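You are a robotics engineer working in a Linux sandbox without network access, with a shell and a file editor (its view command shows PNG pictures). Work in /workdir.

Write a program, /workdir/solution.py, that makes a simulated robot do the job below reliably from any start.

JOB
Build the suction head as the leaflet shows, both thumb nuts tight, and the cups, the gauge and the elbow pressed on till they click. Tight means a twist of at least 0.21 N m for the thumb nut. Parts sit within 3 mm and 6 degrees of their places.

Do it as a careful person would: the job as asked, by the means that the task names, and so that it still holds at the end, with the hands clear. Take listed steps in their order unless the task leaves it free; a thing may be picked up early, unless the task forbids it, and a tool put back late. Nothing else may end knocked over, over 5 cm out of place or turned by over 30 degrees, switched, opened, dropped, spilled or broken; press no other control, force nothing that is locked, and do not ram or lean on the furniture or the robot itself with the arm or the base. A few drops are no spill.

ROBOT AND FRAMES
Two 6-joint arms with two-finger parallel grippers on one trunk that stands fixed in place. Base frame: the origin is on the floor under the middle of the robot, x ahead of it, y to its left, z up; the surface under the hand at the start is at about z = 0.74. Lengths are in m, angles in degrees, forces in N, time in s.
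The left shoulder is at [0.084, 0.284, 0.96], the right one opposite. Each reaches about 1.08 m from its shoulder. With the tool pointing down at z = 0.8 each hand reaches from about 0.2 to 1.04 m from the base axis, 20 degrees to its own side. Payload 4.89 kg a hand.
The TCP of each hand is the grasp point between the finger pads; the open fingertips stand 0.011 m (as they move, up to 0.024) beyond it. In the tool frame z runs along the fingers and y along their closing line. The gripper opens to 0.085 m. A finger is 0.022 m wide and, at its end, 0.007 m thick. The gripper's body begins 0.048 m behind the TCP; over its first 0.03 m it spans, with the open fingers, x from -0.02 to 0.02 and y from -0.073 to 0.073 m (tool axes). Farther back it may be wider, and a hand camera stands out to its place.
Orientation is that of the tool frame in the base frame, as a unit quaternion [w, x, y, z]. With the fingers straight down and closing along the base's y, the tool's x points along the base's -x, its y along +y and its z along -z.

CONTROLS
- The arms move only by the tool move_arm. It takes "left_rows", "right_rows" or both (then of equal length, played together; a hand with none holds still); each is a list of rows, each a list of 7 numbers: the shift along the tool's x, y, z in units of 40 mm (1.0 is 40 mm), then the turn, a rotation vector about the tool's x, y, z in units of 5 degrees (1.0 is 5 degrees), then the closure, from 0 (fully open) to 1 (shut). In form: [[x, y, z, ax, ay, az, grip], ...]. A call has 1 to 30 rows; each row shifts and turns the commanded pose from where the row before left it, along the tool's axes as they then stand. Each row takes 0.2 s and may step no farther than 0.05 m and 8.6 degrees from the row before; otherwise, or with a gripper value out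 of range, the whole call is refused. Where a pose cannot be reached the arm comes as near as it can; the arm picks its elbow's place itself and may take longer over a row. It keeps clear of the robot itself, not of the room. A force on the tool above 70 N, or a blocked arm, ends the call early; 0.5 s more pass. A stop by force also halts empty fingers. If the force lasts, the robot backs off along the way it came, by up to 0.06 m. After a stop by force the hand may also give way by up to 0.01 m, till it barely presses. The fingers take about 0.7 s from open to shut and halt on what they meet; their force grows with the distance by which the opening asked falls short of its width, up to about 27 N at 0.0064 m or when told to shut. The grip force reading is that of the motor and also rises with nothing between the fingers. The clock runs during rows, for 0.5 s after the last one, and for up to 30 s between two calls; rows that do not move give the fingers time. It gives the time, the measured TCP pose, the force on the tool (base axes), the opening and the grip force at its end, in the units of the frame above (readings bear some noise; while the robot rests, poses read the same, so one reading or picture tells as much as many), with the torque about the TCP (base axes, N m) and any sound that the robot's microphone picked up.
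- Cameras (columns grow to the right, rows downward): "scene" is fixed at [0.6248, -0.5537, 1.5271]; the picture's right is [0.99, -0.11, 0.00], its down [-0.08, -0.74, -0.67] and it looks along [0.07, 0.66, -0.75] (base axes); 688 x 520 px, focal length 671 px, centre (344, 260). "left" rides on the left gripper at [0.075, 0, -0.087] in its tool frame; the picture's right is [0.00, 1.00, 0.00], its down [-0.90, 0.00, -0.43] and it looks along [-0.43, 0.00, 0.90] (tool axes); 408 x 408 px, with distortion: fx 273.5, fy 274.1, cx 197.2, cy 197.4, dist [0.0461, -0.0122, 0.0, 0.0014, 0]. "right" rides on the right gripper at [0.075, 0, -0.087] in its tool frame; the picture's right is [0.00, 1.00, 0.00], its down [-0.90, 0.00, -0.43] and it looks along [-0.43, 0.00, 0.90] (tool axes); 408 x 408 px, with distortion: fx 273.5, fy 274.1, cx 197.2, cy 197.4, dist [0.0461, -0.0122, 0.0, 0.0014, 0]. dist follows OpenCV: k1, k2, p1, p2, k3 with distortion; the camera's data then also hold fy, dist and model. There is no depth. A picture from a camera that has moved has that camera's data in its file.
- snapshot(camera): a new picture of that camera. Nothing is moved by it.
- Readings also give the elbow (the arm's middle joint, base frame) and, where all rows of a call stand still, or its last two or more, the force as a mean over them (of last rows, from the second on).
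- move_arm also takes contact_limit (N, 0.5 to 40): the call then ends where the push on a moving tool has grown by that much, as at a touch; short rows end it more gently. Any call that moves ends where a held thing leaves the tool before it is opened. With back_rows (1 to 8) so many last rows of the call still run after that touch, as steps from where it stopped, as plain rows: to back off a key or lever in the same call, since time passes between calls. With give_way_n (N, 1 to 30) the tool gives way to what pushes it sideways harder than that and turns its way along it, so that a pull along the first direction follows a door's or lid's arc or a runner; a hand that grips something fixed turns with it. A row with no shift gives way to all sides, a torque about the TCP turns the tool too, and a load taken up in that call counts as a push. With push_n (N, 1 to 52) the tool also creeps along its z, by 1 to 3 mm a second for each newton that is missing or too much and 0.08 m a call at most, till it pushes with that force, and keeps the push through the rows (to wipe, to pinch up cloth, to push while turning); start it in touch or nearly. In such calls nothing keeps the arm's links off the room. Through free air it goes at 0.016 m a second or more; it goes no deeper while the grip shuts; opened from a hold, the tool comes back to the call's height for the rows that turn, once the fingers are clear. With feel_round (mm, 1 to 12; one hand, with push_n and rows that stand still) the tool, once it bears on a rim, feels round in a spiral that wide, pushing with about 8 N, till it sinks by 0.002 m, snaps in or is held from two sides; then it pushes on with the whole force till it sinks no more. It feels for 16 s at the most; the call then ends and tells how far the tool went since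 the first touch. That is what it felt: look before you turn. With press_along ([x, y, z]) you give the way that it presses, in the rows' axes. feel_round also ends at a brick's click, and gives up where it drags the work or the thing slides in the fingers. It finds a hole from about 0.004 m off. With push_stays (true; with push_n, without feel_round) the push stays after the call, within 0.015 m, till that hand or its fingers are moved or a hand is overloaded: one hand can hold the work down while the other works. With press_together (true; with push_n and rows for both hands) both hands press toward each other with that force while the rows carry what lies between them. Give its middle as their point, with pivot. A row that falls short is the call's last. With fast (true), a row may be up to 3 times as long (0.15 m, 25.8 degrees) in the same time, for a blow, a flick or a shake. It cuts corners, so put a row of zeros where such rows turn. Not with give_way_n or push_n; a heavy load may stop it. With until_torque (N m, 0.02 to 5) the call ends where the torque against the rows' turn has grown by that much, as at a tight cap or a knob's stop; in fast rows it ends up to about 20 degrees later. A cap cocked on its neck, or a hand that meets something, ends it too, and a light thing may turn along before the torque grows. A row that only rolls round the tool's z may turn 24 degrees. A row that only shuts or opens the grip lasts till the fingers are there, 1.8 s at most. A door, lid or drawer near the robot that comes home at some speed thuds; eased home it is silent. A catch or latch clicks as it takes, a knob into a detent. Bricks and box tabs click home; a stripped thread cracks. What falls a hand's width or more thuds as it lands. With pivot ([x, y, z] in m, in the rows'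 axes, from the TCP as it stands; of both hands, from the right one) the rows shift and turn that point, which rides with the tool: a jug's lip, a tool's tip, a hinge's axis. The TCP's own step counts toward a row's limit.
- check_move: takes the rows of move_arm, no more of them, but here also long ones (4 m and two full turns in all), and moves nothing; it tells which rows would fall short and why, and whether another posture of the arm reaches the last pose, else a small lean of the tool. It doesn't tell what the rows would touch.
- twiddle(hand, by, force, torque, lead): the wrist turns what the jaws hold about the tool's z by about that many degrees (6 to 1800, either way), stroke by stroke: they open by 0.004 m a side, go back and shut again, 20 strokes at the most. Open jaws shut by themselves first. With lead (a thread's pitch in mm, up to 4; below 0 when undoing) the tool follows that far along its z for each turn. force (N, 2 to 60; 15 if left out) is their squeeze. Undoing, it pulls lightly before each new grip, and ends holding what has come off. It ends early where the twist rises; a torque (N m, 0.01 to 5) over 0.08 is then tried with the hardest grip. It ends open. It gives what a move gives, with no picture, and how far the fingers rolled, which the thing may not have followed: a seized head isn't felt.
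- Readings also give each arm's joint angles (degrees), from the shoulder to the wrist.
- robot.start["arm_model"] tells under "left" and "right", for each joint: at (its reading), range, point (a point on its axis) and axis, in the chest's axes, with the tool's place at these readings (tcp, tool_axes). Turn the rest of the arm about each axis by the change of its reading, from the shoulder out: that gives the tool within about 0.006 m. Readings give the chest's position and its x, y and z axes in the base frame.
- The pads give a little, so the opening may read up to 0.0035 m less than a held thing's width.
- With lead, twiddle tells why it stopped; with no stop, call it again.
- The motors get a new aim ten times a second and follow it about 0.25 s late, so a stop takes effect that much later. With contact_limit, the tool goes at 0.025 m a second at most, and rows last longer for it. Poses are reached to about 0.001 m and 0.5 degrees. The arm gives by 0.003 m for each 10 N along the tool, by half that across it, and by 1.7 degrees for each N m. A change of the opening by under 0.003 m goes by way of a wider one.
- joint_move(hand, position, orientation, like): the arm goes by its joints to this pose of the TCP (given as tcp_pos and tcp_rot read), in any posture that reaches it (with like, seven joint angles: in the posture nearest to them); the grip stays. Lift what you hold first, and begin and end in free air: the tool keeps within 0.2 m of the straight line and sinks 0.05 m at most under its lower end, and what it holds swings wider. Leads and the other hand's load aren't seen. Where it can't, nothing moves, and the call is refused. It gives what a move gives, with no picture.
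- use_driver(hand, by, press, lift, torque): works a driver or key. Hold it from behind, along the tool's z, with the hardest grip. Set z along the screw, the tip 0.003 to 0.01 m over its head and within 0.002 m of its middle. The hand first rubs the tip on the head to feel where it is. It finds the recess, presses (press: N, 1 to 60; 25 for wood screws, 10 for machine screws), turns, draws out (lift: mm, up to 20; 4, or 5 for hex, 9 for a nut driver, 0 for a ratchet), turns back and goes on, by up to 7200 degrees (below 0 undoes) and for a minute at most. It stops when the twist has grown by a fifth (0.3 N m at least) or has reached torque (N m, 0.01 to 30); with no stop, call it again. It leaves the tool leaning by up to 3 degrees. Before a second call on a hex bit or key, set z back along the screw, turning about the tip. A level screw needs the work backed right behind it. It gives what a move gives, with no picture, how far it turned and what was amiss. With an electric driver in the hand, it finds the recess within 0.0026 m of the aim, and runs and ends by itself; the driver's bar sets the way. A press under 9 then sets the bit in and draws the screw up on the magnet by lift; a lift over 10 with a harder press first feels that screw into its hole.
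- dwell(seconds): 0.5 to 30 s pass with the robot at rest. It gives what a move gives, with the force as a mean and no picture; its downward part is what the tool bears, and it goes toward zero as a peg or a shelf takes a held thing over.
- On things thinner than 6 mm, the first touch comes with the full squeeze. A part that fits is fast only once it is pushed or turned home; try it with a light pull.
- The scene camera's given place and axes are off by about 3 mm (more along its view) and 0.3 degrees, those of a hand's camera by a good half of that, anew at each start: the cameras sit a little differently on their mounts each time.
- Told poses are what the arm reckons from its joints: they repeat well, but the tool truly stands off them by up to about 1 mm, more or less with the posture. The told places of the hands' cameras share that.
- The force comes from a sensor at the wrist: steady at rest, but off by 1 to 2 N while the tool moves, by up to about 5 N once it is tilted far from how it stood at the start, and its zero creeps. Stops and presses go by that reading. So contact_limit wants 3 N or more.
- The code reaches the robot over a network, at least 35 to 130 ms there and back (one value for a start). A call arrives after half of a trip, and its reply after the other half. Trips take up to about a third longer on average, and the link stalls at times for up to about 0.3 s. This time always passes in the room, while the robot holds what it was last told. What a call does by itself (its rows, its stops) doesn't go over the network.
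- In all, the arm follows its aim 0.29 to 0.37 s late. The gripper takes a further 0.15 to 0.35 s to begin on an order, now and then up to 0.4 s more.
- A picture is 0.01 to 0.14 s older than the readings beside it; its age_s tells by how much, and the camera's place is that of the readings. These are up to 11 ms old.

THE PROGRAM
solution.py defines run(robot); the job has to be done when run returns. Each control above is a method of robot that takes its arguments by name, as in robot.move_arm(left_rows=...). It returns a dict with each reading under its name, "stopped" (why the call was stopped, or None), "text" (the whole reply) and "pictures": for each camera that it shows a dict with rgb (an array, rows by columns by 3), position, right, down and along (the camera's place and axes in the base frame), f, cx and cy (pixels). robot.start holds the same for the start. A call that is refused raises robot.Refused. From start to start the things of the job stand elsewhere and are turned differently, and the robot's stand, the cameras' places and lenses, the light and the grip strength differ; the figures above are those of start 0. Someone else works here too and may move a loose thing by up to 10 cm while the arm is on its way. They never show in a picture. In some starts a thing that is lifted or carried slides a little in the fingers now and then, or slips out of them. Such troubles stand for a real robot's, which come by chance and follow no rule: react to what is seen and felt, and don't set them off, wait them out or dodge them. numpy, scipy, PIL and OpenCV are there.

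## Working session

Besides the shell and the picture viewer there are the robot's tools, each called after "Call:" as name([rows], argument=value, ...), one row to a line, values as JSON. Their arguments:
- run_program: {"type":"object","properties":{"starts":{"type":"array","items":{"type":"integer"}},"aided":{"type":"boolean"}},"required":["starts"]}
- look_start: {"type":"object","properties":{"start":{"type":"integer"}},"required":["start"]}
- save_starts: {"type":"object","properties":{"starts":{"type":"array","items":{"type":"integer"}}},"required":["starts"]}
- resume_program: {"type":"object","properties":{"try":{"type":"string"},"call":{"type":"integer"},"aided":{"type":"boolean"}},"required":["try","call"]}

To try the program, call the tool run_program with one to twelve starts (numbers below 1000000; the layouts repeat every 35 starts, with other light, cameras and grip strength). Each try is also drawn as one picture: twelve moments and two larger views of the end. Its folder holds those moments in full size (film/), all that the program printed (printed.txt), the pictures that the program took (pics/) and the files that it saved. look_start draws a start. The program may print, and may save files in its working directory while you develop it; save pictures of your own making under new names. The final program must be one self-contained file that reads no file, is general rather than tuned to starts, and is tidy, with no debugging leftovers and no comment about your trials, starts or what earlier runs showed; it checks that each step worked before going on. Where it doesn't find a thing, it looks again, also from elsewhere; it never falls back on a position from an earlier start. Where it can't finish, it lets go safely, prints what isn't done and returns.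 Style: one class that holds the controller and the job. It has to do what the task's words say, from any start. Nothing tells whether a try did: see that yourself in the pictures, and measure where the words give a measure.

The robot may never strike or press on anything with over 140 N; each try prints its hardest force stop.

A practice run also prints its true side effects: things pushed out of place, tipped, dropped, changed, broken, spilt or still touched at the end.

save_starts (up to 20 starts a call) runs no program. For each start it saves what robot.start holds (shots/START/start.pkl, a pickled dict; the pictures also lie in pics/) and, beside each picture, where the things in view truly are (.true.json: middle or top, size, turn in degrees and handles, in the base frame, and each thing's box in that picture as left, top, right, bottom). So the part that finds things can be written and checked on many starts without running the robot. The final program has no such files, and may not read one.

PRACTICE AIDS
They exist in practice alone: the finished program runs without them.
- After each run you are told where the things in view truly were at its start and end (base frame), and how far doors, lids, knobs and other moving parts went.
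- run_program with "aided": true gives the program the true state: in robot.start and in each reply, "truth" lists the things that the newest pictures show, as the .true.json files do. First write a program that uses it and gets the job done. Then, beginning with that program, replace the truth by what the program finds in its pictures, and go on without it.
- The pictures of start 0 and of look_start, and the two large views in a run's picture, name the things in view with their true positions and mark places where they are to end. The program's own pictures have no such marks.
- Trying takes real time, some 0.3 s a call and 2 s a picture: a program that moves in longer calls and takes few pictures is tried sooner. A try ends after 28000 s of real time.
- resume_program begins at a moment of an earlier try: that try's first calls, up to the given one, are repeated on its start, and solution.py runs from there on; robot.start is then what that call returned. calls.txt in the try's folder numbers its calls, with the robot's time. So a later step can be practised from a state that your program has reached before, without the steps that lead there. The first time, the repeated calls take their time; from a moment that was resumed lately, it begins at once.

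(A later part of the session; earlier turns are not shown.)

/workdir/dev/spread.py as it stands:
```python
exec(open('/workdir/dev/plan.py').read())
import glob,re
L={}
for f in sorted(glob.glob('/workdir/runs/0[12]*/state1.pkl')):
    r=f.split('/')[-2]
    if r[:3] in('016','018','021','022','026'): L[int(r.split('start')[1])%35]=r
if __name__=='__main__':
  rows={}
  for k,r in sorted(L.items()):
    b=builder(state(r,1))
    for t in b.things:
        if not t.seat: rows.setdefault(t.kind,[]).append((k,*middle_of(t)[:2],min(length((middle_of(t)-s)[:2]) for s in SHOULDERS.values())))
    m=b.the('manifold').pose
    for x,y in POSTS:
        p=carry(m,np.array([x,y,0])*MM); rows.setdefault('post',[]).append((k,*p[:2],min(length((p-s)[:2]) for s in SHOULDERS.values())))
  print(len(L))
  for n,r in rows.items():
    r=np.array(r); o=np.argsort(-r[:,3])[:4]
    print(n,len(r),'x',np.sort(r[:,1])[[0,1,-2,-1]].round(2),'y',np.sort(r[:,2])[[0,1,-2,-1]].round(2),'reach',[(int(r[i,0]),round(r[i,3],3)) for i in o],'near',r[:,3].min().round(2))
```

Call:
run_program(starts=[106,107,108,109,110,111,112,113,114,115,116,117])

```text
start 106: the program ran to its end; ended at 941 s after 561 calls; force stops 0; side effects: none; picture: runs/033_start106/film.png
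truly, at the start (base frame, m): vacuum manifold middle [0.807, 0.039, 0.774], turned -92.0 degrees; brass stem middle [0.746, 0.31, 0.783], turned -100.0 degrees; nylon sleeve middle [0.765, -0.418, 0.752], turned 162.0 degrees; brass stem middle [0.735, 0.251, 0.783], turned -100.0 degrees; nylon sleeve middle [0.635, -0.214, 0.752], turned -66.0 degrees; brass stem middle [0.805, 0.3, 0.783], turned -100.0 degrees; nylon sleeve middle [0.68, -0.052, 0.752], turned -156.0 degrees; brass stem middle [0.794, 0.241, 0.783], turned -100.0 degrees; nylon sleeve middle [0.729, 0.128, 0.752], turned -80.0 degrees; clamp bar middle [0.939, 0.017, 0.757], turned -104.0 degrees; suction cup middle [0.715, -0.309, 0.76], turned 78.0 degrees; suction cup middle [1.004, -0.227, 0.752], turned 41.0 degrees; suction cup middle [0.833, -0.15, 0.752], turned 129.0 degrees; suction cup middle [0.79, -0.29, 0.76], turned 38.0 degrees; thumb nut middle [0.743, -0.375, 0.751], turned -8.0 degrees; thumb nut middle [0.898, -0.324, 0.755], turned -17.0 degrees
truly, at the end (base frame, m): vacuum manifold middle [0.803, 0.038, 0.774], turned -93.0 degrees; brass stem middle [0.822, -0.029, 0.784], turned -134.0 degrees; nylon sleeve middle [0.822, -0.028, 0.778], turned -128.0 degrees; brass stem middle [0.826, 0.059, 0.784], turned -116.0 degrees; nylon sleeve middle [0.824, 0.015, 0.778], turned -34.0 degrees; brass stem middle [0.824, 0.015, 0.784], turned -119.0 degrees; nylon sleeve middle [0.826, 0.058, 0.778], turned -143.0 degrees; brass stem middle [0.829, 0.103, 0.784], turned -116.0 degrees; nylon sleeve middle [0.828, 0.102, 0.778], turned -81.0 degrees; clamp bar middle [0.825, 0.036, 0.793], turned -93.0 degrees; suction cup middle [0.822, -0.029, 0.824], turned 88.0 degrees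; suction cup middle [0.826, 0.059, 0.824], turned 21.0 degrees; suction cup middle [0.829, 0.103, 0.824], turned 154.0 degrees; suction cup middle [0.824, 0.015, 0.824], turned 95.0 degrees; thumb nut middle [0.819, -0.079, 0.803], turned 4.0 degrees; thumb nut middle [0.831, 0.153, 0.803], turned -10.0 degrees
The suction head is built: both nuts are tight; cups, gauge and elbow have clicked.

start 107: the program ran to its end; ended at 996 s after 576 calls; force stops 0; side effects: none; picture: runs/033_start107/film.png
truly, at the start (base frame, m): vacuum manifold middle [0.766, 0.093, 0.774], turned -100.0 degrees; brass stem middle [0.7, 0.379, 0.783], turned -90.0 degrees; nylon sleeve middle [0.863, -0.386, 0.752], turned 42.0 degrees; brass stem middle [0.7, 0.319, 0.783], turned -90.0 degrees; nylon sleeve middle [0.698, -0.314, 0.76], turned -136.0 degrees; brass stem middle [0.76, 0.379, 0.783], turned -90.0 degrees; nylon sleeve middle [0.592, 0.064, 0.752], turned -61.0 degrees; brass stem middle [0.76, 0.319, 0.783], turned -90.0 degrees; nylon sleeve middle [0.916, -0.072, 0.752], turned 28.0 degrees; clamp bar middle [0.921, 0.086, 0.757], turned -80.0 degrees; suction cup middle [0.677, -0.098, 0.752], turned 109.0 degrees; suction cup middle [0.787, -0.084, 0.752], turned -13.0 degrees; suction cup middle [0.965, -0.203, 0.752], turned 154.0 degrees; suction cup middle [0.749, -0.34, 0.751], turned 25.0 degrees; thumb nut middle [0.61, 0.0, 0.747], turned -23.0 degrees; thumb nut middle [0.969, -0.1, 0.747], turned -75.0 degrees
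truly, at the end (base frame, m): vacuum manifold middle [0.766, 0.093, 0.774], turned -100.0 degrees; brass stem middle [0.775, 0.024, 0.784], turned -146.0 degrees; nylon sleeve middle [0.776, 0.024, 0.778], turned 80.0 degrees; brass stem middle [0.791, 0.112, 0.784], turned -82.0 degrees; nylon sleeve middle [0.783, 0.068, 0.778], turned -100.0 degrees; brass stem middle [0.783, 0.068, 0.784], turned -114.0 degrees; nylon sleeve middle [0.798, 0.154, 0.778], turned -69.0 degrees; brass stem middle [0.798, 0.154, 0.784], turned -99.0 degrees; nylon sleeve middle [0.791, 0.112, 0.778], turned 48.0 degrees; clamp bar middle [0.786, 0.09, 0.793], turned -100.0 degrees; suction cup middle [0.791, 0.112, 0.824], turned 85.0 degrees; suction cup middle [0.798, 0.154, 0.824], turned 8.0 degrees; suction cup middle [0.783, 0.068, 0.824], turned -155.0 degrees; suction cup middle [0.775, 0.024, 0.824], turned 70.0 degrees; thumb nut middle [0.807, 0.204, 0.803], turned -26.0 degrees; thumb nut middle [0.767, -0.025, 0.803], turned -93.0 degrees
The suction head is built: both nuts are tight; cups, gauge and elbow have clicked.

start 108: the program ran to its end; ended at 1149 s after 640 calls; force stops 0; side effects: none; picture: runs/033_start108/film.png
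truly, at the start (base frame, m): vacuum manifold middle [0.711, 0.112, 0.774], turned 10.0 degrees; brass stem middle [0.657, 0.308, 0.783], turned -62.0 degrees; nylon sleeve middle [0.955, -0.292, 0.752], turned -145.0 degrees; brass stem middle [0.685, 0.255, 0.783], turned -62.0 degrees; nylon sleeve middle [0.689, -0.282, 0.76], turned -179.0 degrees; brass stem middle [0.71, 0.336, 0.783], turned -62.0 degrees; nylon sleeve middle [0.933, -0.156, 0.752], turned 15.0 degrees; brass stem middle [0.738, 0.283, 0.783], turned -62.0 degrees; nylon sleeve middle [0.885, 0.177, 0.752], turned 156.0 degrees; clamp bar middle [0.893, 0.021, 0.757], turned -91.0 degrees; suction cup middle [0.683, -0.006, 0.752], turned 20.0 degrees; suction cup middle [0.605, -0.277, 0.752], turned 115.0 degrees; suction cup middle [0.604, -0.093, 0.752], turned -39.0 degrees; suction cup middle [0.617, -0.149, 0.752], turned 45.0 degrees; thumb nut middle [0.59, -0.157, 0.747], turned -12.0 degrees; thumb nut middle [0.97, -0.22, 0.747], turned 78.0 degrees
truly, at the end (base frame, m): vacuum manifold middle [0.71, 0.113, 0.774], turned 10.0 degrees; brass stem middle [0.772, 0.146, 0.784], turned -82.0 degrees; brass stem middle [0.685, 0.13, 0.784], turned -68.0 degrees; clamp bar middle [0.707, 0.135, 0.793], turned -170.0 degrees; suction cup middle [0.642, 0.123, 0.824], turned 30.0 degrees; suction cup middle [0.772, 0.146, 0.824], turned 153.0 degrees; suction cup middle [0.685, 0.13, 0.824], turned -54.0 degrees; suction cup middle [0.728, 0.138, 0.824], turned -105.0 degrees; thumb nut middle [0.592, 0.115, 0.803], turned -7.0 degrees; thumb nut middle [0.821, 0.154, 0.803], turned -148.0 degrees; vacuum gauge middle [0.671, 0.084, 0.768], turned -46.0 degrees; air elbow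 middle [0.759, 0.092, 0.766], turned 9.0 degrees
Trying again: the nut slipped out of the fingers.
Trying again: the nut is not on its seat.
The suction head is built: both nuts are tight; cups, gauge and elbow have clicked.

start 109: the program ran to its end; ended at 866 s after 522 calls; force stops 0; side effects: none; picture: runs/033_start109/film.png
truly, at the start (base frame, m): vacuum manifold middle [0.821, -0.065, 0.774], turned -75.0 degrees; brass stem middle [0.826, 0.213, 0.783], turned -76.0 degrees; nylon sleeve middle [0.942, -0.431, 0.752], turned 148.0 degrees; brass stem middle [0.841, 0.154, 0.783], turned -76.0 degrees; nylon sleeve middle [0.688, -0.054, 0.752], turned 47.0 degrees; brass stem middle [0.884, 0.227, 0.783], turned -76.0 degrees; nylon sleeve middle [0.633, -0.118, 0.752], turned -50.0 degrees; brass stem middle [0.899, 0.169, 0.783], turned -76.0 degrees; nylon sleeve middle [0.677, -0.256, 0.752], turned -139.0 degrees; clamp bar middle [0.971, -0.126, 0.757], turned -90.0 degrees; suction cup middle [0.727, -0.552, 0.752], turned -111.0 degrees; suction cup middle [0.666, -0.355, 0.752], turned -39.0 degrees; suction cup middle [0.843, -0.25, 0.752], turned 101.0 degrees; suction cup middle [1.035, -0.342, 0.752], turned -90.0 degrees; thumb nut middle [0.831, -0.347, 0.755], turned 13.0 degrees; thumb nut middle [0.787, -0.429, 0.755], turned 41.0 degrees
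truly, at the end (base frame, m): vacuum manifold middle [0.821, -0.065, 0.774], turned -75.0 degrees; brass stem middle [0.848, -0.081, 0.784], turned -77.0 degrees; nylon sleeve middle [0.859, -0.124, 0.778], turned 148.0 degrees; brass stem middle [0.825, 0.004, 0.784], turned -90.0 degrees; nylon sleeve middle [0.825, 0.004, 0.778], turned 47.0 degrees; brass stem middle [0.859, -0.123, 0.784], turned -60.0 degrees; nylon sleeve middle [0.836, -0.038, 0.778], turned -36.0 degrees; brass stem middle [0.836, -0.038, 0.784], turned -76.0 degrees; nylon sleeve middle [0.848, -0.081, 0.778], turned -167.0 degrees; clamp bar middle [0.842, -0.06, 0.793], turned -75.0 degrees; suction cup middle [0.859, -0.123, 0.824], turned -85.0 degrees; suction cup middle [0.836, -0.038, 0.824], turned -9.0 degrees; suction cup middle [0.825, 0.004, 0.824], turned 116.0 degrees; suction cup middle [0.848, -0.081, 0.824], turned -36.0 degrees; thumb nut middle [0.812, 0.052, 0.803], turned 19.0 degrees; thumb nut middle [0.872, -0.172, 0.803], turned 35.0 degrees
The suction head is built: both nuts are tight; cups, gauge and elbow have clicked.

start 110: the program ran to its end; ended at 1160 s after 616 calls; force stops 0; side effects: none; picture: runs/033_start110/film.png
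truly, at the start (base frame, m): vacuum manifold middle [0.659, 0.039, 0.774], turned -109.0 degrees; brass stem middle [0.569, 0.286, 0.783], turned -88.0 degrees; nylon sleeve middle [0.705, -0.179, 0.748], turned 177.0 degrees; brass stem middle [0.57, 0.226, 0.783], turned -88.0 degrees; nylon sleeve middle [0.653, -0.278, 0.76], turned 38.0 degrees; brass stem middle [0.629, 0.287, 0.783], turned -88.0 degrees; nylon sleeve middle [0.658, -0.144, 0.752], turned 178.0 degrees; brass stem middle [0.63, 0.227, 0.783], turned -88.0 degrees; nylon sleeve middle [0.726, -0.163, 0.752], turned -67.0 degrees; clamp bar middle [0.834, -0.006, 0.757], turned -70.0 degrees; suction cup middle [0.494, -0.348, 0.752], turned 41.0 degrees; suction cup middle [0.754, -0.445, 0.752], turned 152.0 degrees; suction cup middle [0.532, -0.156, 0.752], turned 108.0 degrees; suction cup middle [0.519, -0.335, 0.752], turned 58.0 degrees; thumb nut middle [0.831, -0.281, 0.747], turned 179.0 degrees; thumb nut middle [0.638, -0.389, 0.747], turned 41.0 degrees
truly, at the end (base frame, m): vacuum manifold middle [0.659, 0.039, 0.774], turned -110.0 degrees; brass stem middle [0.657, -0.031, 0.784], turned -109.0 degrees; nylon sleeve middle [0.672, 0.01, 0.778], turned -43.0 degrees; brass stem middle [0.686, 0.052, 0.784], turned -137.0 degrees; nylon sleeve middle [0.656, -0.031, 0.778], turned 51.0 degrees; brass stem middle [0.672, 0.011, 0.784], turned -123.0 degrees; nylon sleeve middle [0.701, 0.093, 0.778], turned -156.0 degrees; brass stem middle [0.701, 0.093, 0.784], turned -93.0 degrees; nylon sleeve middle [0.686, 0.052, 0.778], turned -62.0 degrees; clamp bar middle [0.679, 0.031, 0.793], turned -110.0 degrees; suction cup middle [0.672, 0.011, 0.824], turned 67.0 degrees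; suction cup middle [0.657, -0.031, 0.824], turned -167.0 degrees; suction cup middle [0.701, 0.093, 0.824], turned 133.0 degrees; suction cup middle [0.686, 0.052, 0.824], turned -95.0 degrees; thumb nut middle [0.64, -0.078, 0.803], turned 45.0 degrees; vacuum gauge middle [0.653, 0.088, 0.768], turned -76.0 degrees
Trying again: no sleeve is where it was last seen.
The suction head is built: both nuts are tight; cups, gauge and elbow have clicked.

start 111: the program ran to its end; ended at 1054 s after 639 calls; force stops 0; side effects: none; picture: runs/033_start111/film.png
truly, at the start (base frame, m): vacuum manifold middle [0.653, 0.004, 0.774], turned -90.0 degrees; brass stem middle [0.572, 0.289, 0.783], turned -96.0 degrees; nylon sleeve middle [0.73, 0.013, 0.752], turned -66.0 degrees; brass stem middle [0.565, 0.23, 0.783], turned -96.0 degrees; nylon sleeve middle [0.85, -0.136, 0.752], turned 15.0 degrees; brass stem middle [0.632, 0.283, 0.783], turned -96.0 degrees; nylon sleeve middle [0.798, -0.258, 0.752], turned 17.0 degrees; brass stem middle [0.625, 0.223, 0.783], turned -96.0 degrees; nylon sleeve middle [0.728, -0.467, 0.752], turned 105.0 degrees; clamp bar middle [0.81, 0.038, 0.757], turned -95.0 degrees; suction cup middle [0.708, -0.164, 0.752], turned 73.0 degrees; suction cup middle [0.58, -0.343, 0.76], turned -40.0 degrees; suction cup middle [0.607, -0.164, 0.752], turned -83.0 degrees; suction cup middle [0.901, -0.244, 0.752], turned -4.0 degrees; thumb nut middle [0.749, -0.246, 0.755], turned -145.0 degrees; thumb nut middle [0.715, -0.391, 0.751], turned 147.0 degrees
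truly, at the end (base frame, m): vacuum manifold middle [0.651, 0.003, 0.774], turned -90.0 degrees; brass stem middle [0.673, -0.063, 0.784], turned -138.0 degrees; nylon sleeve middle [0.674, 0.069, 0.778], turned -90.0 degrees; brass stem middle [0.673, 0.025, 0.784], turned -112.0 degrees; nylon sleeve middle [0.673, 0.026, 0.778], turned 30.0 degrees; brass stem middle [0.673, -0.018, 0.784], turned -95.0 degrees; nylon sleeve middle [0.673, -0.018, 0.778], turned 28.0 degrees; brass stem middle [0.674, 0.069, 0.784], turned -114.0 degrees; nylon sleeve middle [0.673, -0.063, 0.778], turned 148.0 degrees; clamp bar middle [0.673, 0.004, 0.793], turned -91.0 degrees; suction cup middle [0.674, 0.069, 0.824], turned 89.0 degrees; suction cup middle [0.673, -0.063, 0.824], turned 22.0 degrees; suction cup middle [0.673, 0.025, 0.824], turned -67.0 degrees; suction cup middle [0.673, -0.018, 0.824], turned 26.0 degrees; thumb nut middle [0.674, 0.119, 0.803], turned -136.0 degrees; thumb nut middle [0.673, -0.113, 0.803], turned 157.0 degrees
Trying again: no nut is where it was last seen.
The suction head is built: both nuts are tight; cups, gauge and elbow have clicked.

start 112: the program ran to its end; ended at 999 s after 590 calls; force stops 0; side effects: none; picture: runs/033_start112/film.png
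truly, at the start (base frame, m): vacuum manifold middle [0.783, 0.07, 0.774], turned -97.0 degrees; brass stem middle [0.633, 0.313, 0.783], turned -89.0 degrees; nylon sleeve middle [0.751, -0.118, 0.752], turned 142.0 degrees; brass stem middle [0.635, 0.253, 0.783], turned -89.0 degrees; nylon sleeve middle [0.792, -0.144, 0.752], turned -157.0 degrees; brass stem middle [0.693, 0.315, 0.783], turned -89.0 degrees; nylon sleeve middle [0.646, -0.284, 0.748], turned 88.0 degrees; brass stem middle [0.695, 0.255, 0.783], turned -89.0 degrees; nylon sleeve middle [0.72, -0.208, 0.76], turned -108.0 degrees; clamp bar middle [0.893, 0.055, 0.757], turned -82.0 degrees; suction cup middle [0.602, -0.097, 0.752], turned 105.0 degrees; suction cup middle [0.981, -0.099, 0.752], turned 11.0 degrees; suction cup middle [0.948, -0.205, 0.752], turned 11.0 degrees; suction cup middle [0.928, -0.283, 0.752], turned 68.0 degrees; thumb nut middle [0.886, -0.107, 0.747], turned -106.0 degrees; thumb nut middle [0.846, -0.242, 0.755], turned 58.0 degrees
truly, at the end (base frame, m): vacuum manifold middle [0.783, 0.07, 0.774], turned -97.0 degrees; brass stem middle [0.797, 0.003, 0.784], turned -111.0 degrees; nylon sleeve middle [0.813, 0.133, 0.778], turned 170.0 degrees; brass stem middle [0.808, 0.09, 0.784], turned -96.0 degrees; nylon sleeve middle [0.808, 0.089, 0.778], turned -143.0 degrees; brass stem middle [0.803, 0.046, 0.784], turned -110.0 degrees; nylon sleeve middle [0.797, 0.002, 0.778], turned -155.0 degrees; brass stem middle [0.813, 0.133, 0.784], turned -94.0 degrees; nylon sleeve middle [0.803, 0.046, 0.778], turned -69.0 degrees; clamp bar middle [0.806, 0.067, 0.793], turned -97.0 degrees; suction cup middle [0.808, 0.09, 0.824], turned 174.0 degrees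; suction cup middle [0.813, 0.133, 0.824], turned 33.0 degrees; suction cup middle [0.803, 0.046, 0.824], turned 66.0 degrees; suction cup middle [0.797, 0.003, 0.824], turned 88.0 degrees; thumb nut middle [0.818, 0.183, 0.803], turned -95.0 degrees; thumb nut middle [0.791, -0.048, 0.803], turned 57.0 degrees
The suction head is built: both nuts are tight; cups, gauge and elbow have clicked.

start 113: the program ran to its end; ended at 1060 s after 671 calls; force stops 0; side effects: none; picture: runs/033_start113/film.png
truly, at the start (base frame, m): vacuum manifold middle [0.894, 0.072, 0.774], turned -94.0 degrees; brass stem middle [0.812, 0.473, 0.783], turned -120.0 degrees; nylon sleeve middle [0.958, -0.249, 0.76], turned 147.0 degrees; brass stem middle [0.782, 0.421, 0.783], turned -120.0 degrees; nylon sleeve middle [0.73, -0.23, 0.752], turned -41.0 degrees; brass stem middle [0.864, 0.443, 0.783], turned -120.0 degrees; nylon sleeve middle [0.796, -0.008, 0.752], turned -133.0 degrees; brass stem middle [0.834, 0.391, 0.783], turned -120.0 degrees; nylon sleeve middle [1.036, -0.042, 0.752], turned 171.0 degrees; clamp bar middle [0.985, 0.1, 0.757], turned -90.0 degrees; suction cup middle [0.735, 0.12, 0.752], turned 79.0 degrees; suction cup middle [0.724, 0.009, 0.752], turned -58.0 degrees; suction cup middle [0.713, -0.077, 0.752], turned 72.0 degrees; suction cup middle [0.889, -0.223, 0.76], turned 173.0 degrees; thumb nut middle [0.904, -0.11, 0.756], turned 87.0 degrees; thumb nut middle [0.804, -0.315, 0.747], turned -94.0 degrees
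truly, at the end (base frame, m): vacuum manifold middle [0.892, 0.072, 0.774], turned -95.0 degrees; brass stem middle [0.909, 0.004, 0.784], turned -125.0 degrees; nylon sleeve middle [0.913, 0.048, 0.778], turned -128.0 degrees; brass stem middle [0.913, 0.048, 0.784], turned -155.0 degrees; nylon sleeve middle [0.909, 0.005, 0.778], turned -30.0 degrees; brass stem middle [0.916, 0.092, 0.784], turned -95.0 degrees; nylon sleeve middle [0.919, 0.136, 0.778], turned -152.0 degrees; brass stem middle [0.919, 0.136, 0.784], turned -139.0 degrees; nylon sleeve middle [0.917, 0.092, 0.778], turned 138.0 degrees; clamp bar middle [0.914, 0.07, 0.793], turned -95.0 degrees; suction cup middle [0.919, 0.136, 0.824], turned 90.0 degrees; suction cup middle [0.916, 0.092, 0.824], turned -123.0 degrees; suction cup middle [0.913, 0.048, 0.824], turned 83.0 degrees; suction cup middle [0.909, 0.004, 0.824], turned -133.0 degrees; thumb nut middle [0.923, 0.186, 0.803], turned 88.0 degrees; thumb nut middle [0.905, -0.045, 0.803], turned -106.0 degrees
The suction head is built: both nuts are tight; cups, gauge and elbow have clicked.

start 114: the program ran to its end; ended at 1006 s after 563 calls; force stops 0; side effects: none; picture: runs/033_start114/film.png
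truly, at the start (base frame, m): vacuum manifold middle [0.784, -0.099, 0.774], turned -85.0 degrees; brass stem middle [0.732, 0.174, 0.783], turned -91.0 degrees; nylon sleeve middle [0.9, -0.427, 0.76], turned -87.0 degrees; brass stem middle [0.731, 0.114, 0.783], turned -91.0 degrees; nylon sleeve middle [0.665, -0.323, 0.752], turned 172.0 degrees; brass stem middle [0.792, 0.174, 0.783], turned -91.0 degrees; nylon sleeve middle [1.018, 0.013, 0.752], turned -31.0 degrees; brass stem middle [0.791, 0.114, 0.783], turned -91.0 degrees; nylon sleeve middle [0.656, -0.125, 0.752], turned -109.0 degrees; clamp bar middle [0.935, -0.104, 0.757], turned -80.0 degrees; suction cup middle [0.98, -0.365, 0.752], turned 103.0 degrees; suction cup middle [0.872, -0.263, 0.752], turned -97.0 degrees; suction cup middle [0.896, -0.514, 0.752], turned -136.0 degrees; suction cup middle [0.655, -0.281, 0.752], turned -101.0 degrees; thumb nut middle [0.949, -0.27, 0.747], turned 131.0 degrees; thumb nut middle [0.79, -0.309, 0.755], turned -2.0 degrees
truly, at the end (base frame, m): vacuum manifold middle [0.783, -0.099, 0.774], turned -85.0 degrees; brass stem middle [0.811, -0.163, 0.784], turned -118.0 degrees; nylon sleeve middle [0.811, -0.163, 0.778], turned -67.0 degrees; nylon sleeve middle [0.808, -0.119, 0.778], turned 178.0 degrees; brass stem middle [0.807, -0.119, 0.784], turned -115.0 degrees; clamp bar middle [0.805, -0.098, 0.793], turned -85.0 degrees; suction cup middle [0.807, -0.119, 0.824], turned 124.0 degrees; suction cup middle [0.799, -0.032, 0.824], turned -78.0 degrees; suction cup middle [0.811, -0.163, 0.824], turned -180.0 degrees; suction cup middle [0.803, -0.076, 0.824], turned -81.0 degrees; thumb nut middle [0.816, -0.213, 0.803], turned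 119.0 degrees; thumb nut middle [0.794, 0.018, 0.803], turned -6.0 degrees; vacuum gauge middle [0.757, -0.058, 0.768], turned 144.0 degrees; air elbow middle [0.759, -0.146, 0.766], turned -84.0 degrees
The suction head is built: both nuts are tight; cups, gauge and elbow have clicked.

start 115: the program ran to its end; ended at 942 s after 548 calls; force stops 0; side effects: none; picture: runs/033_start115/film.png
truly, at the start (base frame, m): vacuum manifold middle [0.848, 0.085, 0.774], turned -98.0 degrees; brass stem middle [0.8, 0.34, 0.783], turned -90.0 degrees; nylon sleeve middle [1.006, -0.378, 0.752], turned 122.0 degrees; brass stem middle [0.8, 0.28, 0.783], turned -90.0 degrees; nylon sleeve middle [0.757, -0.065, 0.752], turned 34.0 degrees; brass stem middle [0.86, 0.34, 0.783], turned -90.0 degrees; nylon sleeve middle [0.945, -0.299, 0.76], turned 47.0 degrees; brass stem middle [0.86, 0.28, 0.783], turned -90.0 degrees; nylon sleeve middle [0.976, -0.1, 0.752], turned 7.0 degrees; clamp bar middle [0.972, 0.079, 0.757], turned -91.0 degrees; suction cup middle [0.703, -0.083, 0.752], turned 130.0 degrees; suction cup middle [0.857, -0.384, 0.752], turned 71.0 degrees; suction cup middle [0.737, 0.014, 0.752], turned 129.0 degrees; suction cup middle [0.784, -0.393, 0.752], turned 115.0 degrees; thumb nut middle [0.716, -0.242, 0.747], turned -25.0 degrees; thumb nut middle [0.807, -0.094, 0.747], turned -38.0 degrees
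truly, at the end (base frame, m): vacuum manifold middle [0.849, 0.085, 0.774], turned -99.0 degrees; brass stem middle [0.861, 0.017, 0.784], turned -111.0 degrees; nylon sleeve middle [0.861, 0.018, 0.778], turned 160.0 degrees; brass stem middle [0.874, 0.104, 0.784], turned -97.0 degrees; nylon sleeve middle [0.881, 0.147, 0.778], turned 55.0 degrees; brass stem middle [0.868, 0.06, 0.784], turned -113.0 degrees; nylon sleeve middle [0.868, 0.061, 0.778], turned 94.0 degrees; brass stem middle [0.881, 0.147, 0.784], turned -98.0 degrees; nylon sleeve middle [0.874, 0.103, 0.778], turned -32.0 degrees; clamp bar middle [0.871, 0.082, 0.793], turned -98.0 degrees; suction cup middle [0.874, 0.104, 0.824], turned 106.0 degrees; suction cup middle [0.868, 0.06, 0.824], turned 136.0 degrees; suction cup middle [0.881, 0.147, 0.824], turned 135.0 degrees; suction cup middle [0.861, 0.017, 0.824], turned 151.0 degrees; thumb nut middle [0.854, -0.033, 0.803], turned -25.0 degrees; thumb nut middle [0.888, 0.197, 0.803], turned -39.0 degrees
The suction head is built: both nuts are tight; cups, gauge and elbow have clicked.

start 116: the program ran to its end; ended at 863 s after 518 calls; force stops 0; side effects: none; picture: runs/033_start116/film.png
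truly, at the start (base frame, m): vacuum manifold middle [0.614, 0.048, 0.774], turned 146.0 degrees; brass stem middle [0.707, 0.283, 0.783], turned -82.0 degrees; nylon sleeve middle [0.9, -0.218, 0.752], turned -39.0 degrees; brass stem middle [0.715, 0.223, 0.783], turned -82.0 degrees; nylon sleeve middle [0.608, -0.256, 0.76], turned -143.0 degrees; brass stem middle [0.766, 0.291, 0.783], turned -82.0 degrees; nylon sleeve middle [0.746, -0.341, 0.76], turned 59.0 degrees; brass stem middle [0.775, 0.231, 0.783], turned -82.0 degrees; nylon sleeve middle [0.534, -0.169, 0.752], turned 170.0 degrees; clamp bar middle [0.792, -0.047, 0.757], turned -89.0 degrees; suction cup middle [0.761, -0.396, 0.752], turned -166.0 degrees; suction cup middle [0.525, -0.217, 0.752], turned -123.0 degrees; suction cup middle [0.852, -0.182, 0.752], turned 59.0 degrees; suction cup middle [0.688, -0.313, 0.76], turned -155.0 degrees; thumb nut middle [0.668, -0.424, 0.747], turned 146.0 degrees; thumb nut middle [0.669, -0.12, 0.747], turned -52.0 degrees
truly, at the end (base frame, m): vacuum manifold middle [0.615, 0.048, 0.774], turned 146.0 degrees; brass stem middle [0.584, 0.042, 0.784], turned -95.0 degrees; nylon sleeve middle [0.584, 0.042, 0.778], turned -53.0 degrees; brass stem middle [0.657, -0.007, 0.784], turned -90.0 degrees; nylon sleeve middle [0.62, 0.018, 0.778], turned -133.0 degrees; brass stem middle [0.548, 0.067, 0.784], turned -100.0 degrees; nylon sleeve middle [0.548, 0.067, 0.778], turned 100.0 degrees; brass stem middle [0.621, 0.018, 0.784], turned -129.0 degrees; nylon sleeve middle [0.656, -0.006, 0.778], turned -132.0 degrees; clamp bar middle [0.603, 0.031, 0.793], turned -34.0 degrees; suction cup middle [0.548, 0.067, 0.824], turned -127.0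 degrees; suction cup middle [0.657, -0.007, 0.824], turned -112.0 degrees; suction cup middle [0.621, 0.018, 0.824], turned 85.0 degrees; suction cup middle [0.584, 0.042, 0.824], turned -125.0 degrees; thumb nut middle [0.506, 0.095, 0.803], turned -178.0 degrees; thumb nut middle [0.698, -0.035, 0.803], turned -64.0 degrees
The suction head is built: both nuts are tight; cups, gauge and elbow have clicked.

start 117: the program ran to its end; ended at 906 s after 540 calls; force stops 0; side effects: none; picture: runs/033_start117/film.png
truly, at the start (base frame, m): vacuum manifold middle [0.663, 0.049, 0.774], turned -87.0 degrees; brass stem middle [0.68, 0.348, 0.783], turned -75.0 degrees; nylon sleeve middle [0.647, -0.357, 0.752], turned 31.0 degrees; brass stem middle [0.696, 0.291, 0.783], turned -75.0 degrees; nylon sleeve middle [0.852, -0.156, 0.752], turned 122.0 degrees; brass stem middle [0.738, 0.364, 0.783], turned -75.0 degrees; nylon sleeve middle [0.83, -0.225, 0.752], turned 171.0 degrees; brass stem middle [0.754, 0.306, 0.783], turned -75.0 degrees; nylon sleeve middle [0.871, -0.256, 0.752], turned 26.0 degrees; clamp bar middle [0.83, 0.099, 0.757], turned -102.0 degrees; suction cup middle [0.821, -0.098, 0.752], turned -102.0 degrees; suction cup middle [0.548, -0.194, 0.752], turned 138.0 degrees; suction cup middle [0.881, -0.105, 0.752], turned -31.0 degrees; suction cup middle [0.541, -0.008, 0.752], turned -105.0 degrees; thumb nut middle [0.695, -0.341, 0.747], turned 23.0 degrees; thumb nut middle [0.778, -0.325, 0.749], turned -53.0 degrees
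truly, at the end (base frame, m): vacuum manifold middle [0.661, 0.049, 0.774], turned -87.0 degrees; brass stem middle [0.684, 0.028, 0.784], turned -102.0 degrees; nylon sleeve middle [0.686, -0.016, 0.778], turned 65.0 degrees; brass stem middle [0.679, 0.116, 0.784], turned -87.0 degrees; nylon sleeve middle [0.679, 0.116, 0.778], turned 144.0 degrees; brass stem middle [0.687, -0.016, 0.784], turned -102.0 degrees; nylon sleeve middle [0.682, 0.072, 0.778], turned -132.0 degrees; brass stem middle [0.682, 0.072, 0.784], turned -91.0 degrees; nylon sleeve middle [0.684, 0.028, 0.778], turned 77.0 degrees; clamp bar middle [0.683, 0.049, 0.793], turned -87.0 degrees; suction cup middle [0.682, 0.072, 0.824], turned -54.0 degrees; suction cup middle [0.687, -0.016, 0.824], turned 155.0 degrees; suction cup middle [0.684, 0.028, 0.824], turned -13.0 degrees; suction cup middle [0.679, 0.116, 0.824], turned -85.0 degrees; thumb nut middle [0.689, -0.066, 0.803], turned 25.0 degrees; thumb nut middle [0.677, 0.166, 0.803], turned -38.0 degrees
The suction head is built: both nuts are tight; cups, gauge and elbow have clicked.
```

```bash
cd /workdir && ls runs/033_start106/film | tail -5; python - <<'E'
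import glob,numpy as np,cv2,os
tiles=[]
for s in range(106,118):
    f=sorted(glob.glob(f'runs/033_start{s}/pics/*.png'),key=lambda p:int(os.path.basename(p).split('_')[0]))[-1]
    im=cv2.imread(f); im=cv2.resize(im,(408,408)); cv2.putText(im,str(s),(5,25),0,0.8,(0,255,255),2); tiles.append(im)
cv2.imwrite('dev/end033_hand.png',np.vstack([np.hstack(tiles[i:i+4]) for i in (0,4,8)]))
E
```

```text
07_411s.png
08_518s.png
09_640s.png
10_878s.png
11_941s.png
```

View /workdir/dev/end033_hand.png

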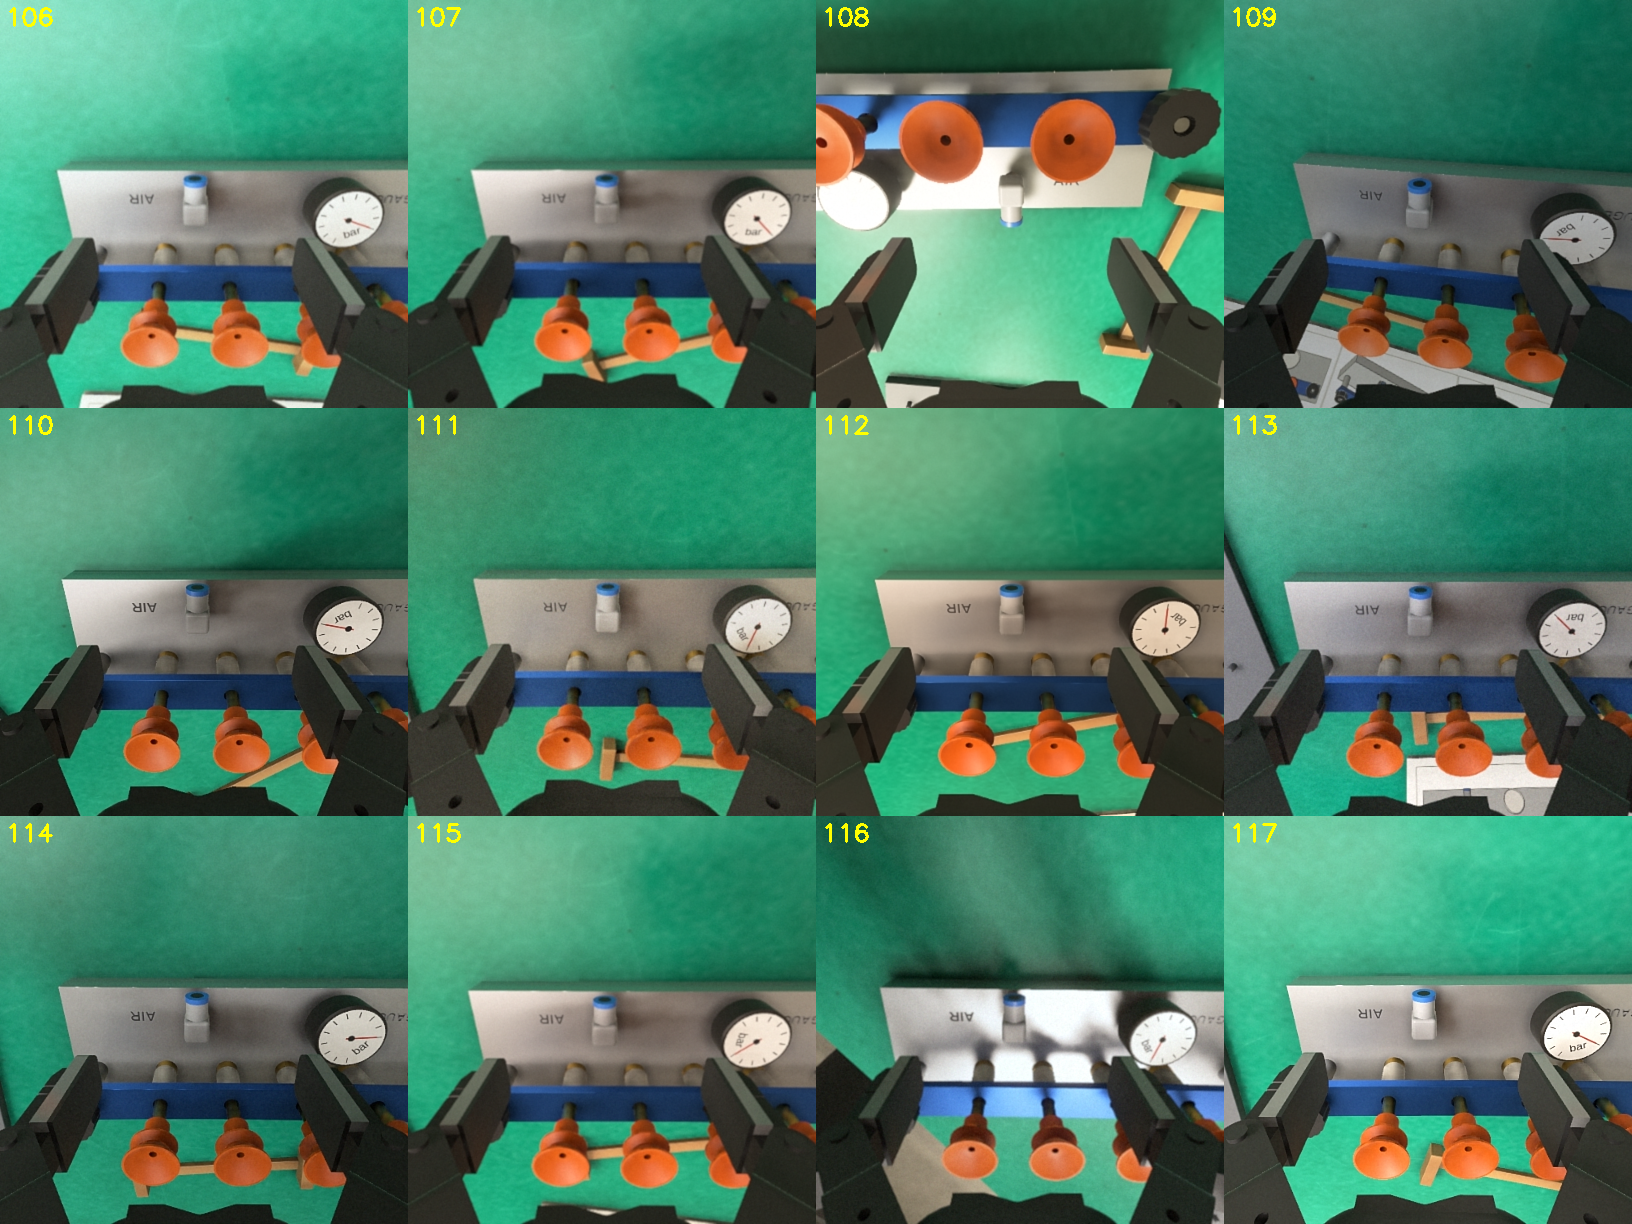

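```bash
cd /workdir; cat dev/leaf.py | head -40; ls *.png dev/*.png 2>/dev/null | head -40; find . -iname "*leaf*" | head
```

```text
__name__='x'
exec(open('/workdir/dev/spread.py').read())
ims=[]
for k in range(35):
    st=pickle.load(open(f'/workdir/shots/{k}/start.pkl','rb')); pose=builder(state(L[k],1)).the('leaflet').pose
    u,v=np.meshgrid(np.linspace(-212,212,270),np.linspace(1,0,190))
    P=carry(pose,np.dstack([u,135*v,267*v])*MM)
    vw=make_view(st['pictures']['scene']); im=sample(vw.rgb,project(vw,P))
    im=(im/np.percentile(im,90,axis=(0,1))*240).clip(0,255).astype(np.uint8).copy(); cv2.putText(im,str(k),(3,185),0,.5,(255,0,0)); ims.append(im)
ims.append(ims[0]*0)
cv2.imwrite('/workdir/v/a.png',np.vstack([np.hstack(ims[i:i+6]) for i in range(0,36,6)])[...,::-1])
dev/end033_hand.png
./dev/leaf.py
./v/leaf0.png
```

View /workdir/v/leaf0.png

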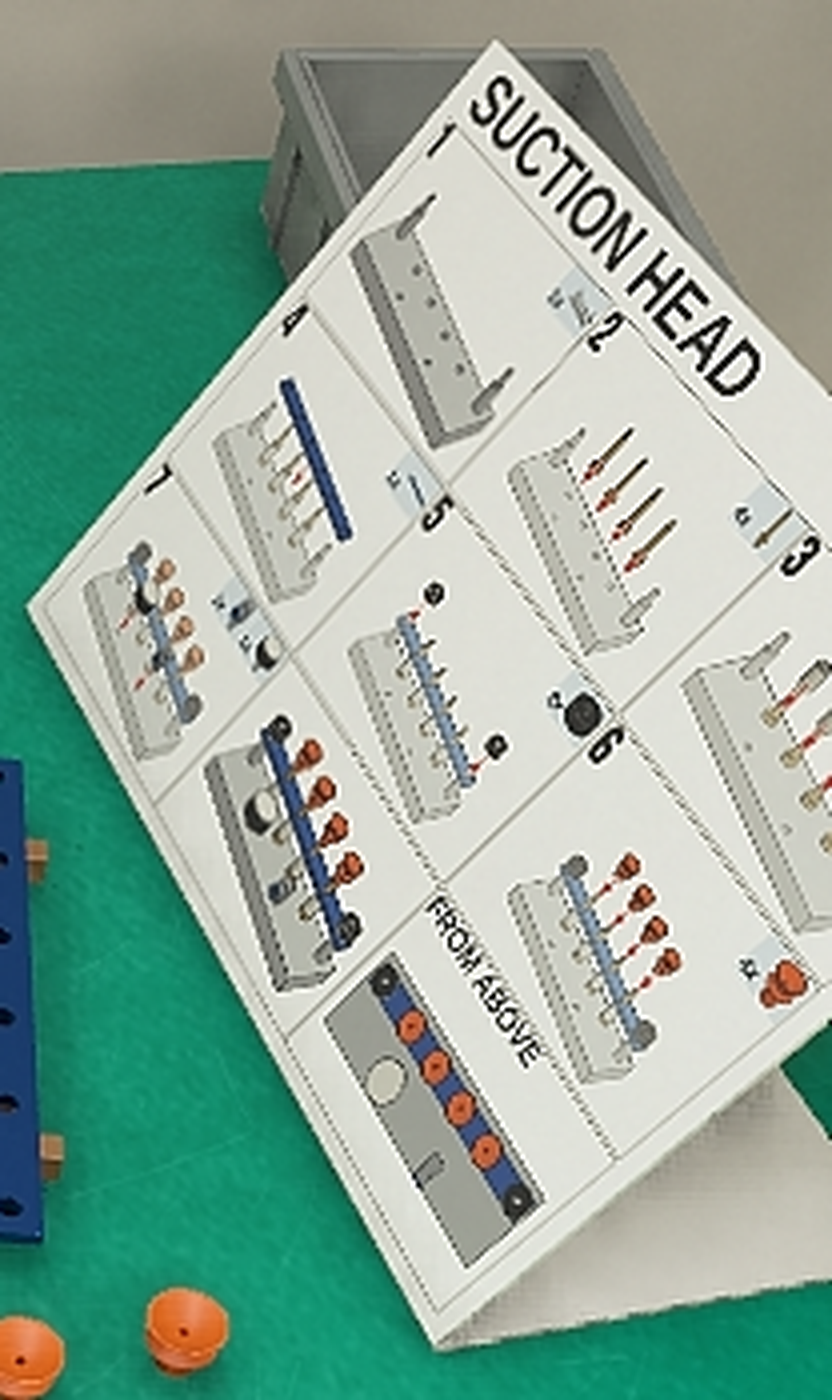

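```bash
cd /workdir; grep -n "def same_looking" -A12 src/*.py; grep -n "LEAFLET" -B1 -A10 src/10_geometry.py | head -50; ls runs | head -12; ls v | head -50
```

```text
src/50_grasps.py:16:def same_looking(kind):
src/50_grasps.py-17-    """The turns about its own axis that leave a part as it was."""
src/50_grasps.py-18-    return [turn(Z, spin) for spin in range(0, 360, {"elbow": 360, "bar": 180}.get(kind, 15))]
src/50_grasps.py-19-
src/50_grasps.py-20-
src/50_grasps.py-21-@lru_cache(maxsize=None)
src/50_grasps.py-22-def grips(kind):
src/50_grasps.py-23-    """Each way to close on a part: the tool's axes and the point between the pads, in its frame.
src/50_grasps.py-24-
src/50_grasps.py-25-    aside and depth tell where the middle of the fingertips should be, seen from that point.
src/50_grasps.py-26-    """
src/50_grasps.py-27-    part, height, found = PARTS[kind], SHAPES[kind].corners[:, 2].max() / MM, []
src/50_grasps.py-28-
186-# The leaflet, step by step: each part and its pose in the manifold's frame.
187:LEAFLET = [(kind, (np.array([x, y, z]) * MM, turn(Z, yaw)))
188-           for kind, places, z, yaw in [
189-               ("stem", STEM_HOLES, 8, 0), ("sleeve", STEM_HOLES, 26, 0), ("bar", [(0, 22)], 50, 0),
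190-               ("nut", POSTS, 56, 0), ("cup", STEM_HOLES, 72, 0), ("gauge", [GAUGE_PORT], 8, 0),
191-               ("elbow", [AIR_PORT], 8, -90)]
192-           for x, y in places]
193-CLICKING = ("cup", "gauge", "elbow")
194-FASTENED = CLICKING + ("nut",)
195-STUBBY = ("nut", "cup", "gauge", "elbow")  # these can tip between the pads
196-
197-
003_start0
004_start0
005_start0
006_start30
007_start30
008_start0
008_start1
008_start14
008_start17
008_start2
008_start20
008_start21
a.png
b.png
leaf0.png
s3.png
scenes0.png
scenes1.png
scenes2.png
scenes3.png
scenes4.png
scenes5.png
```

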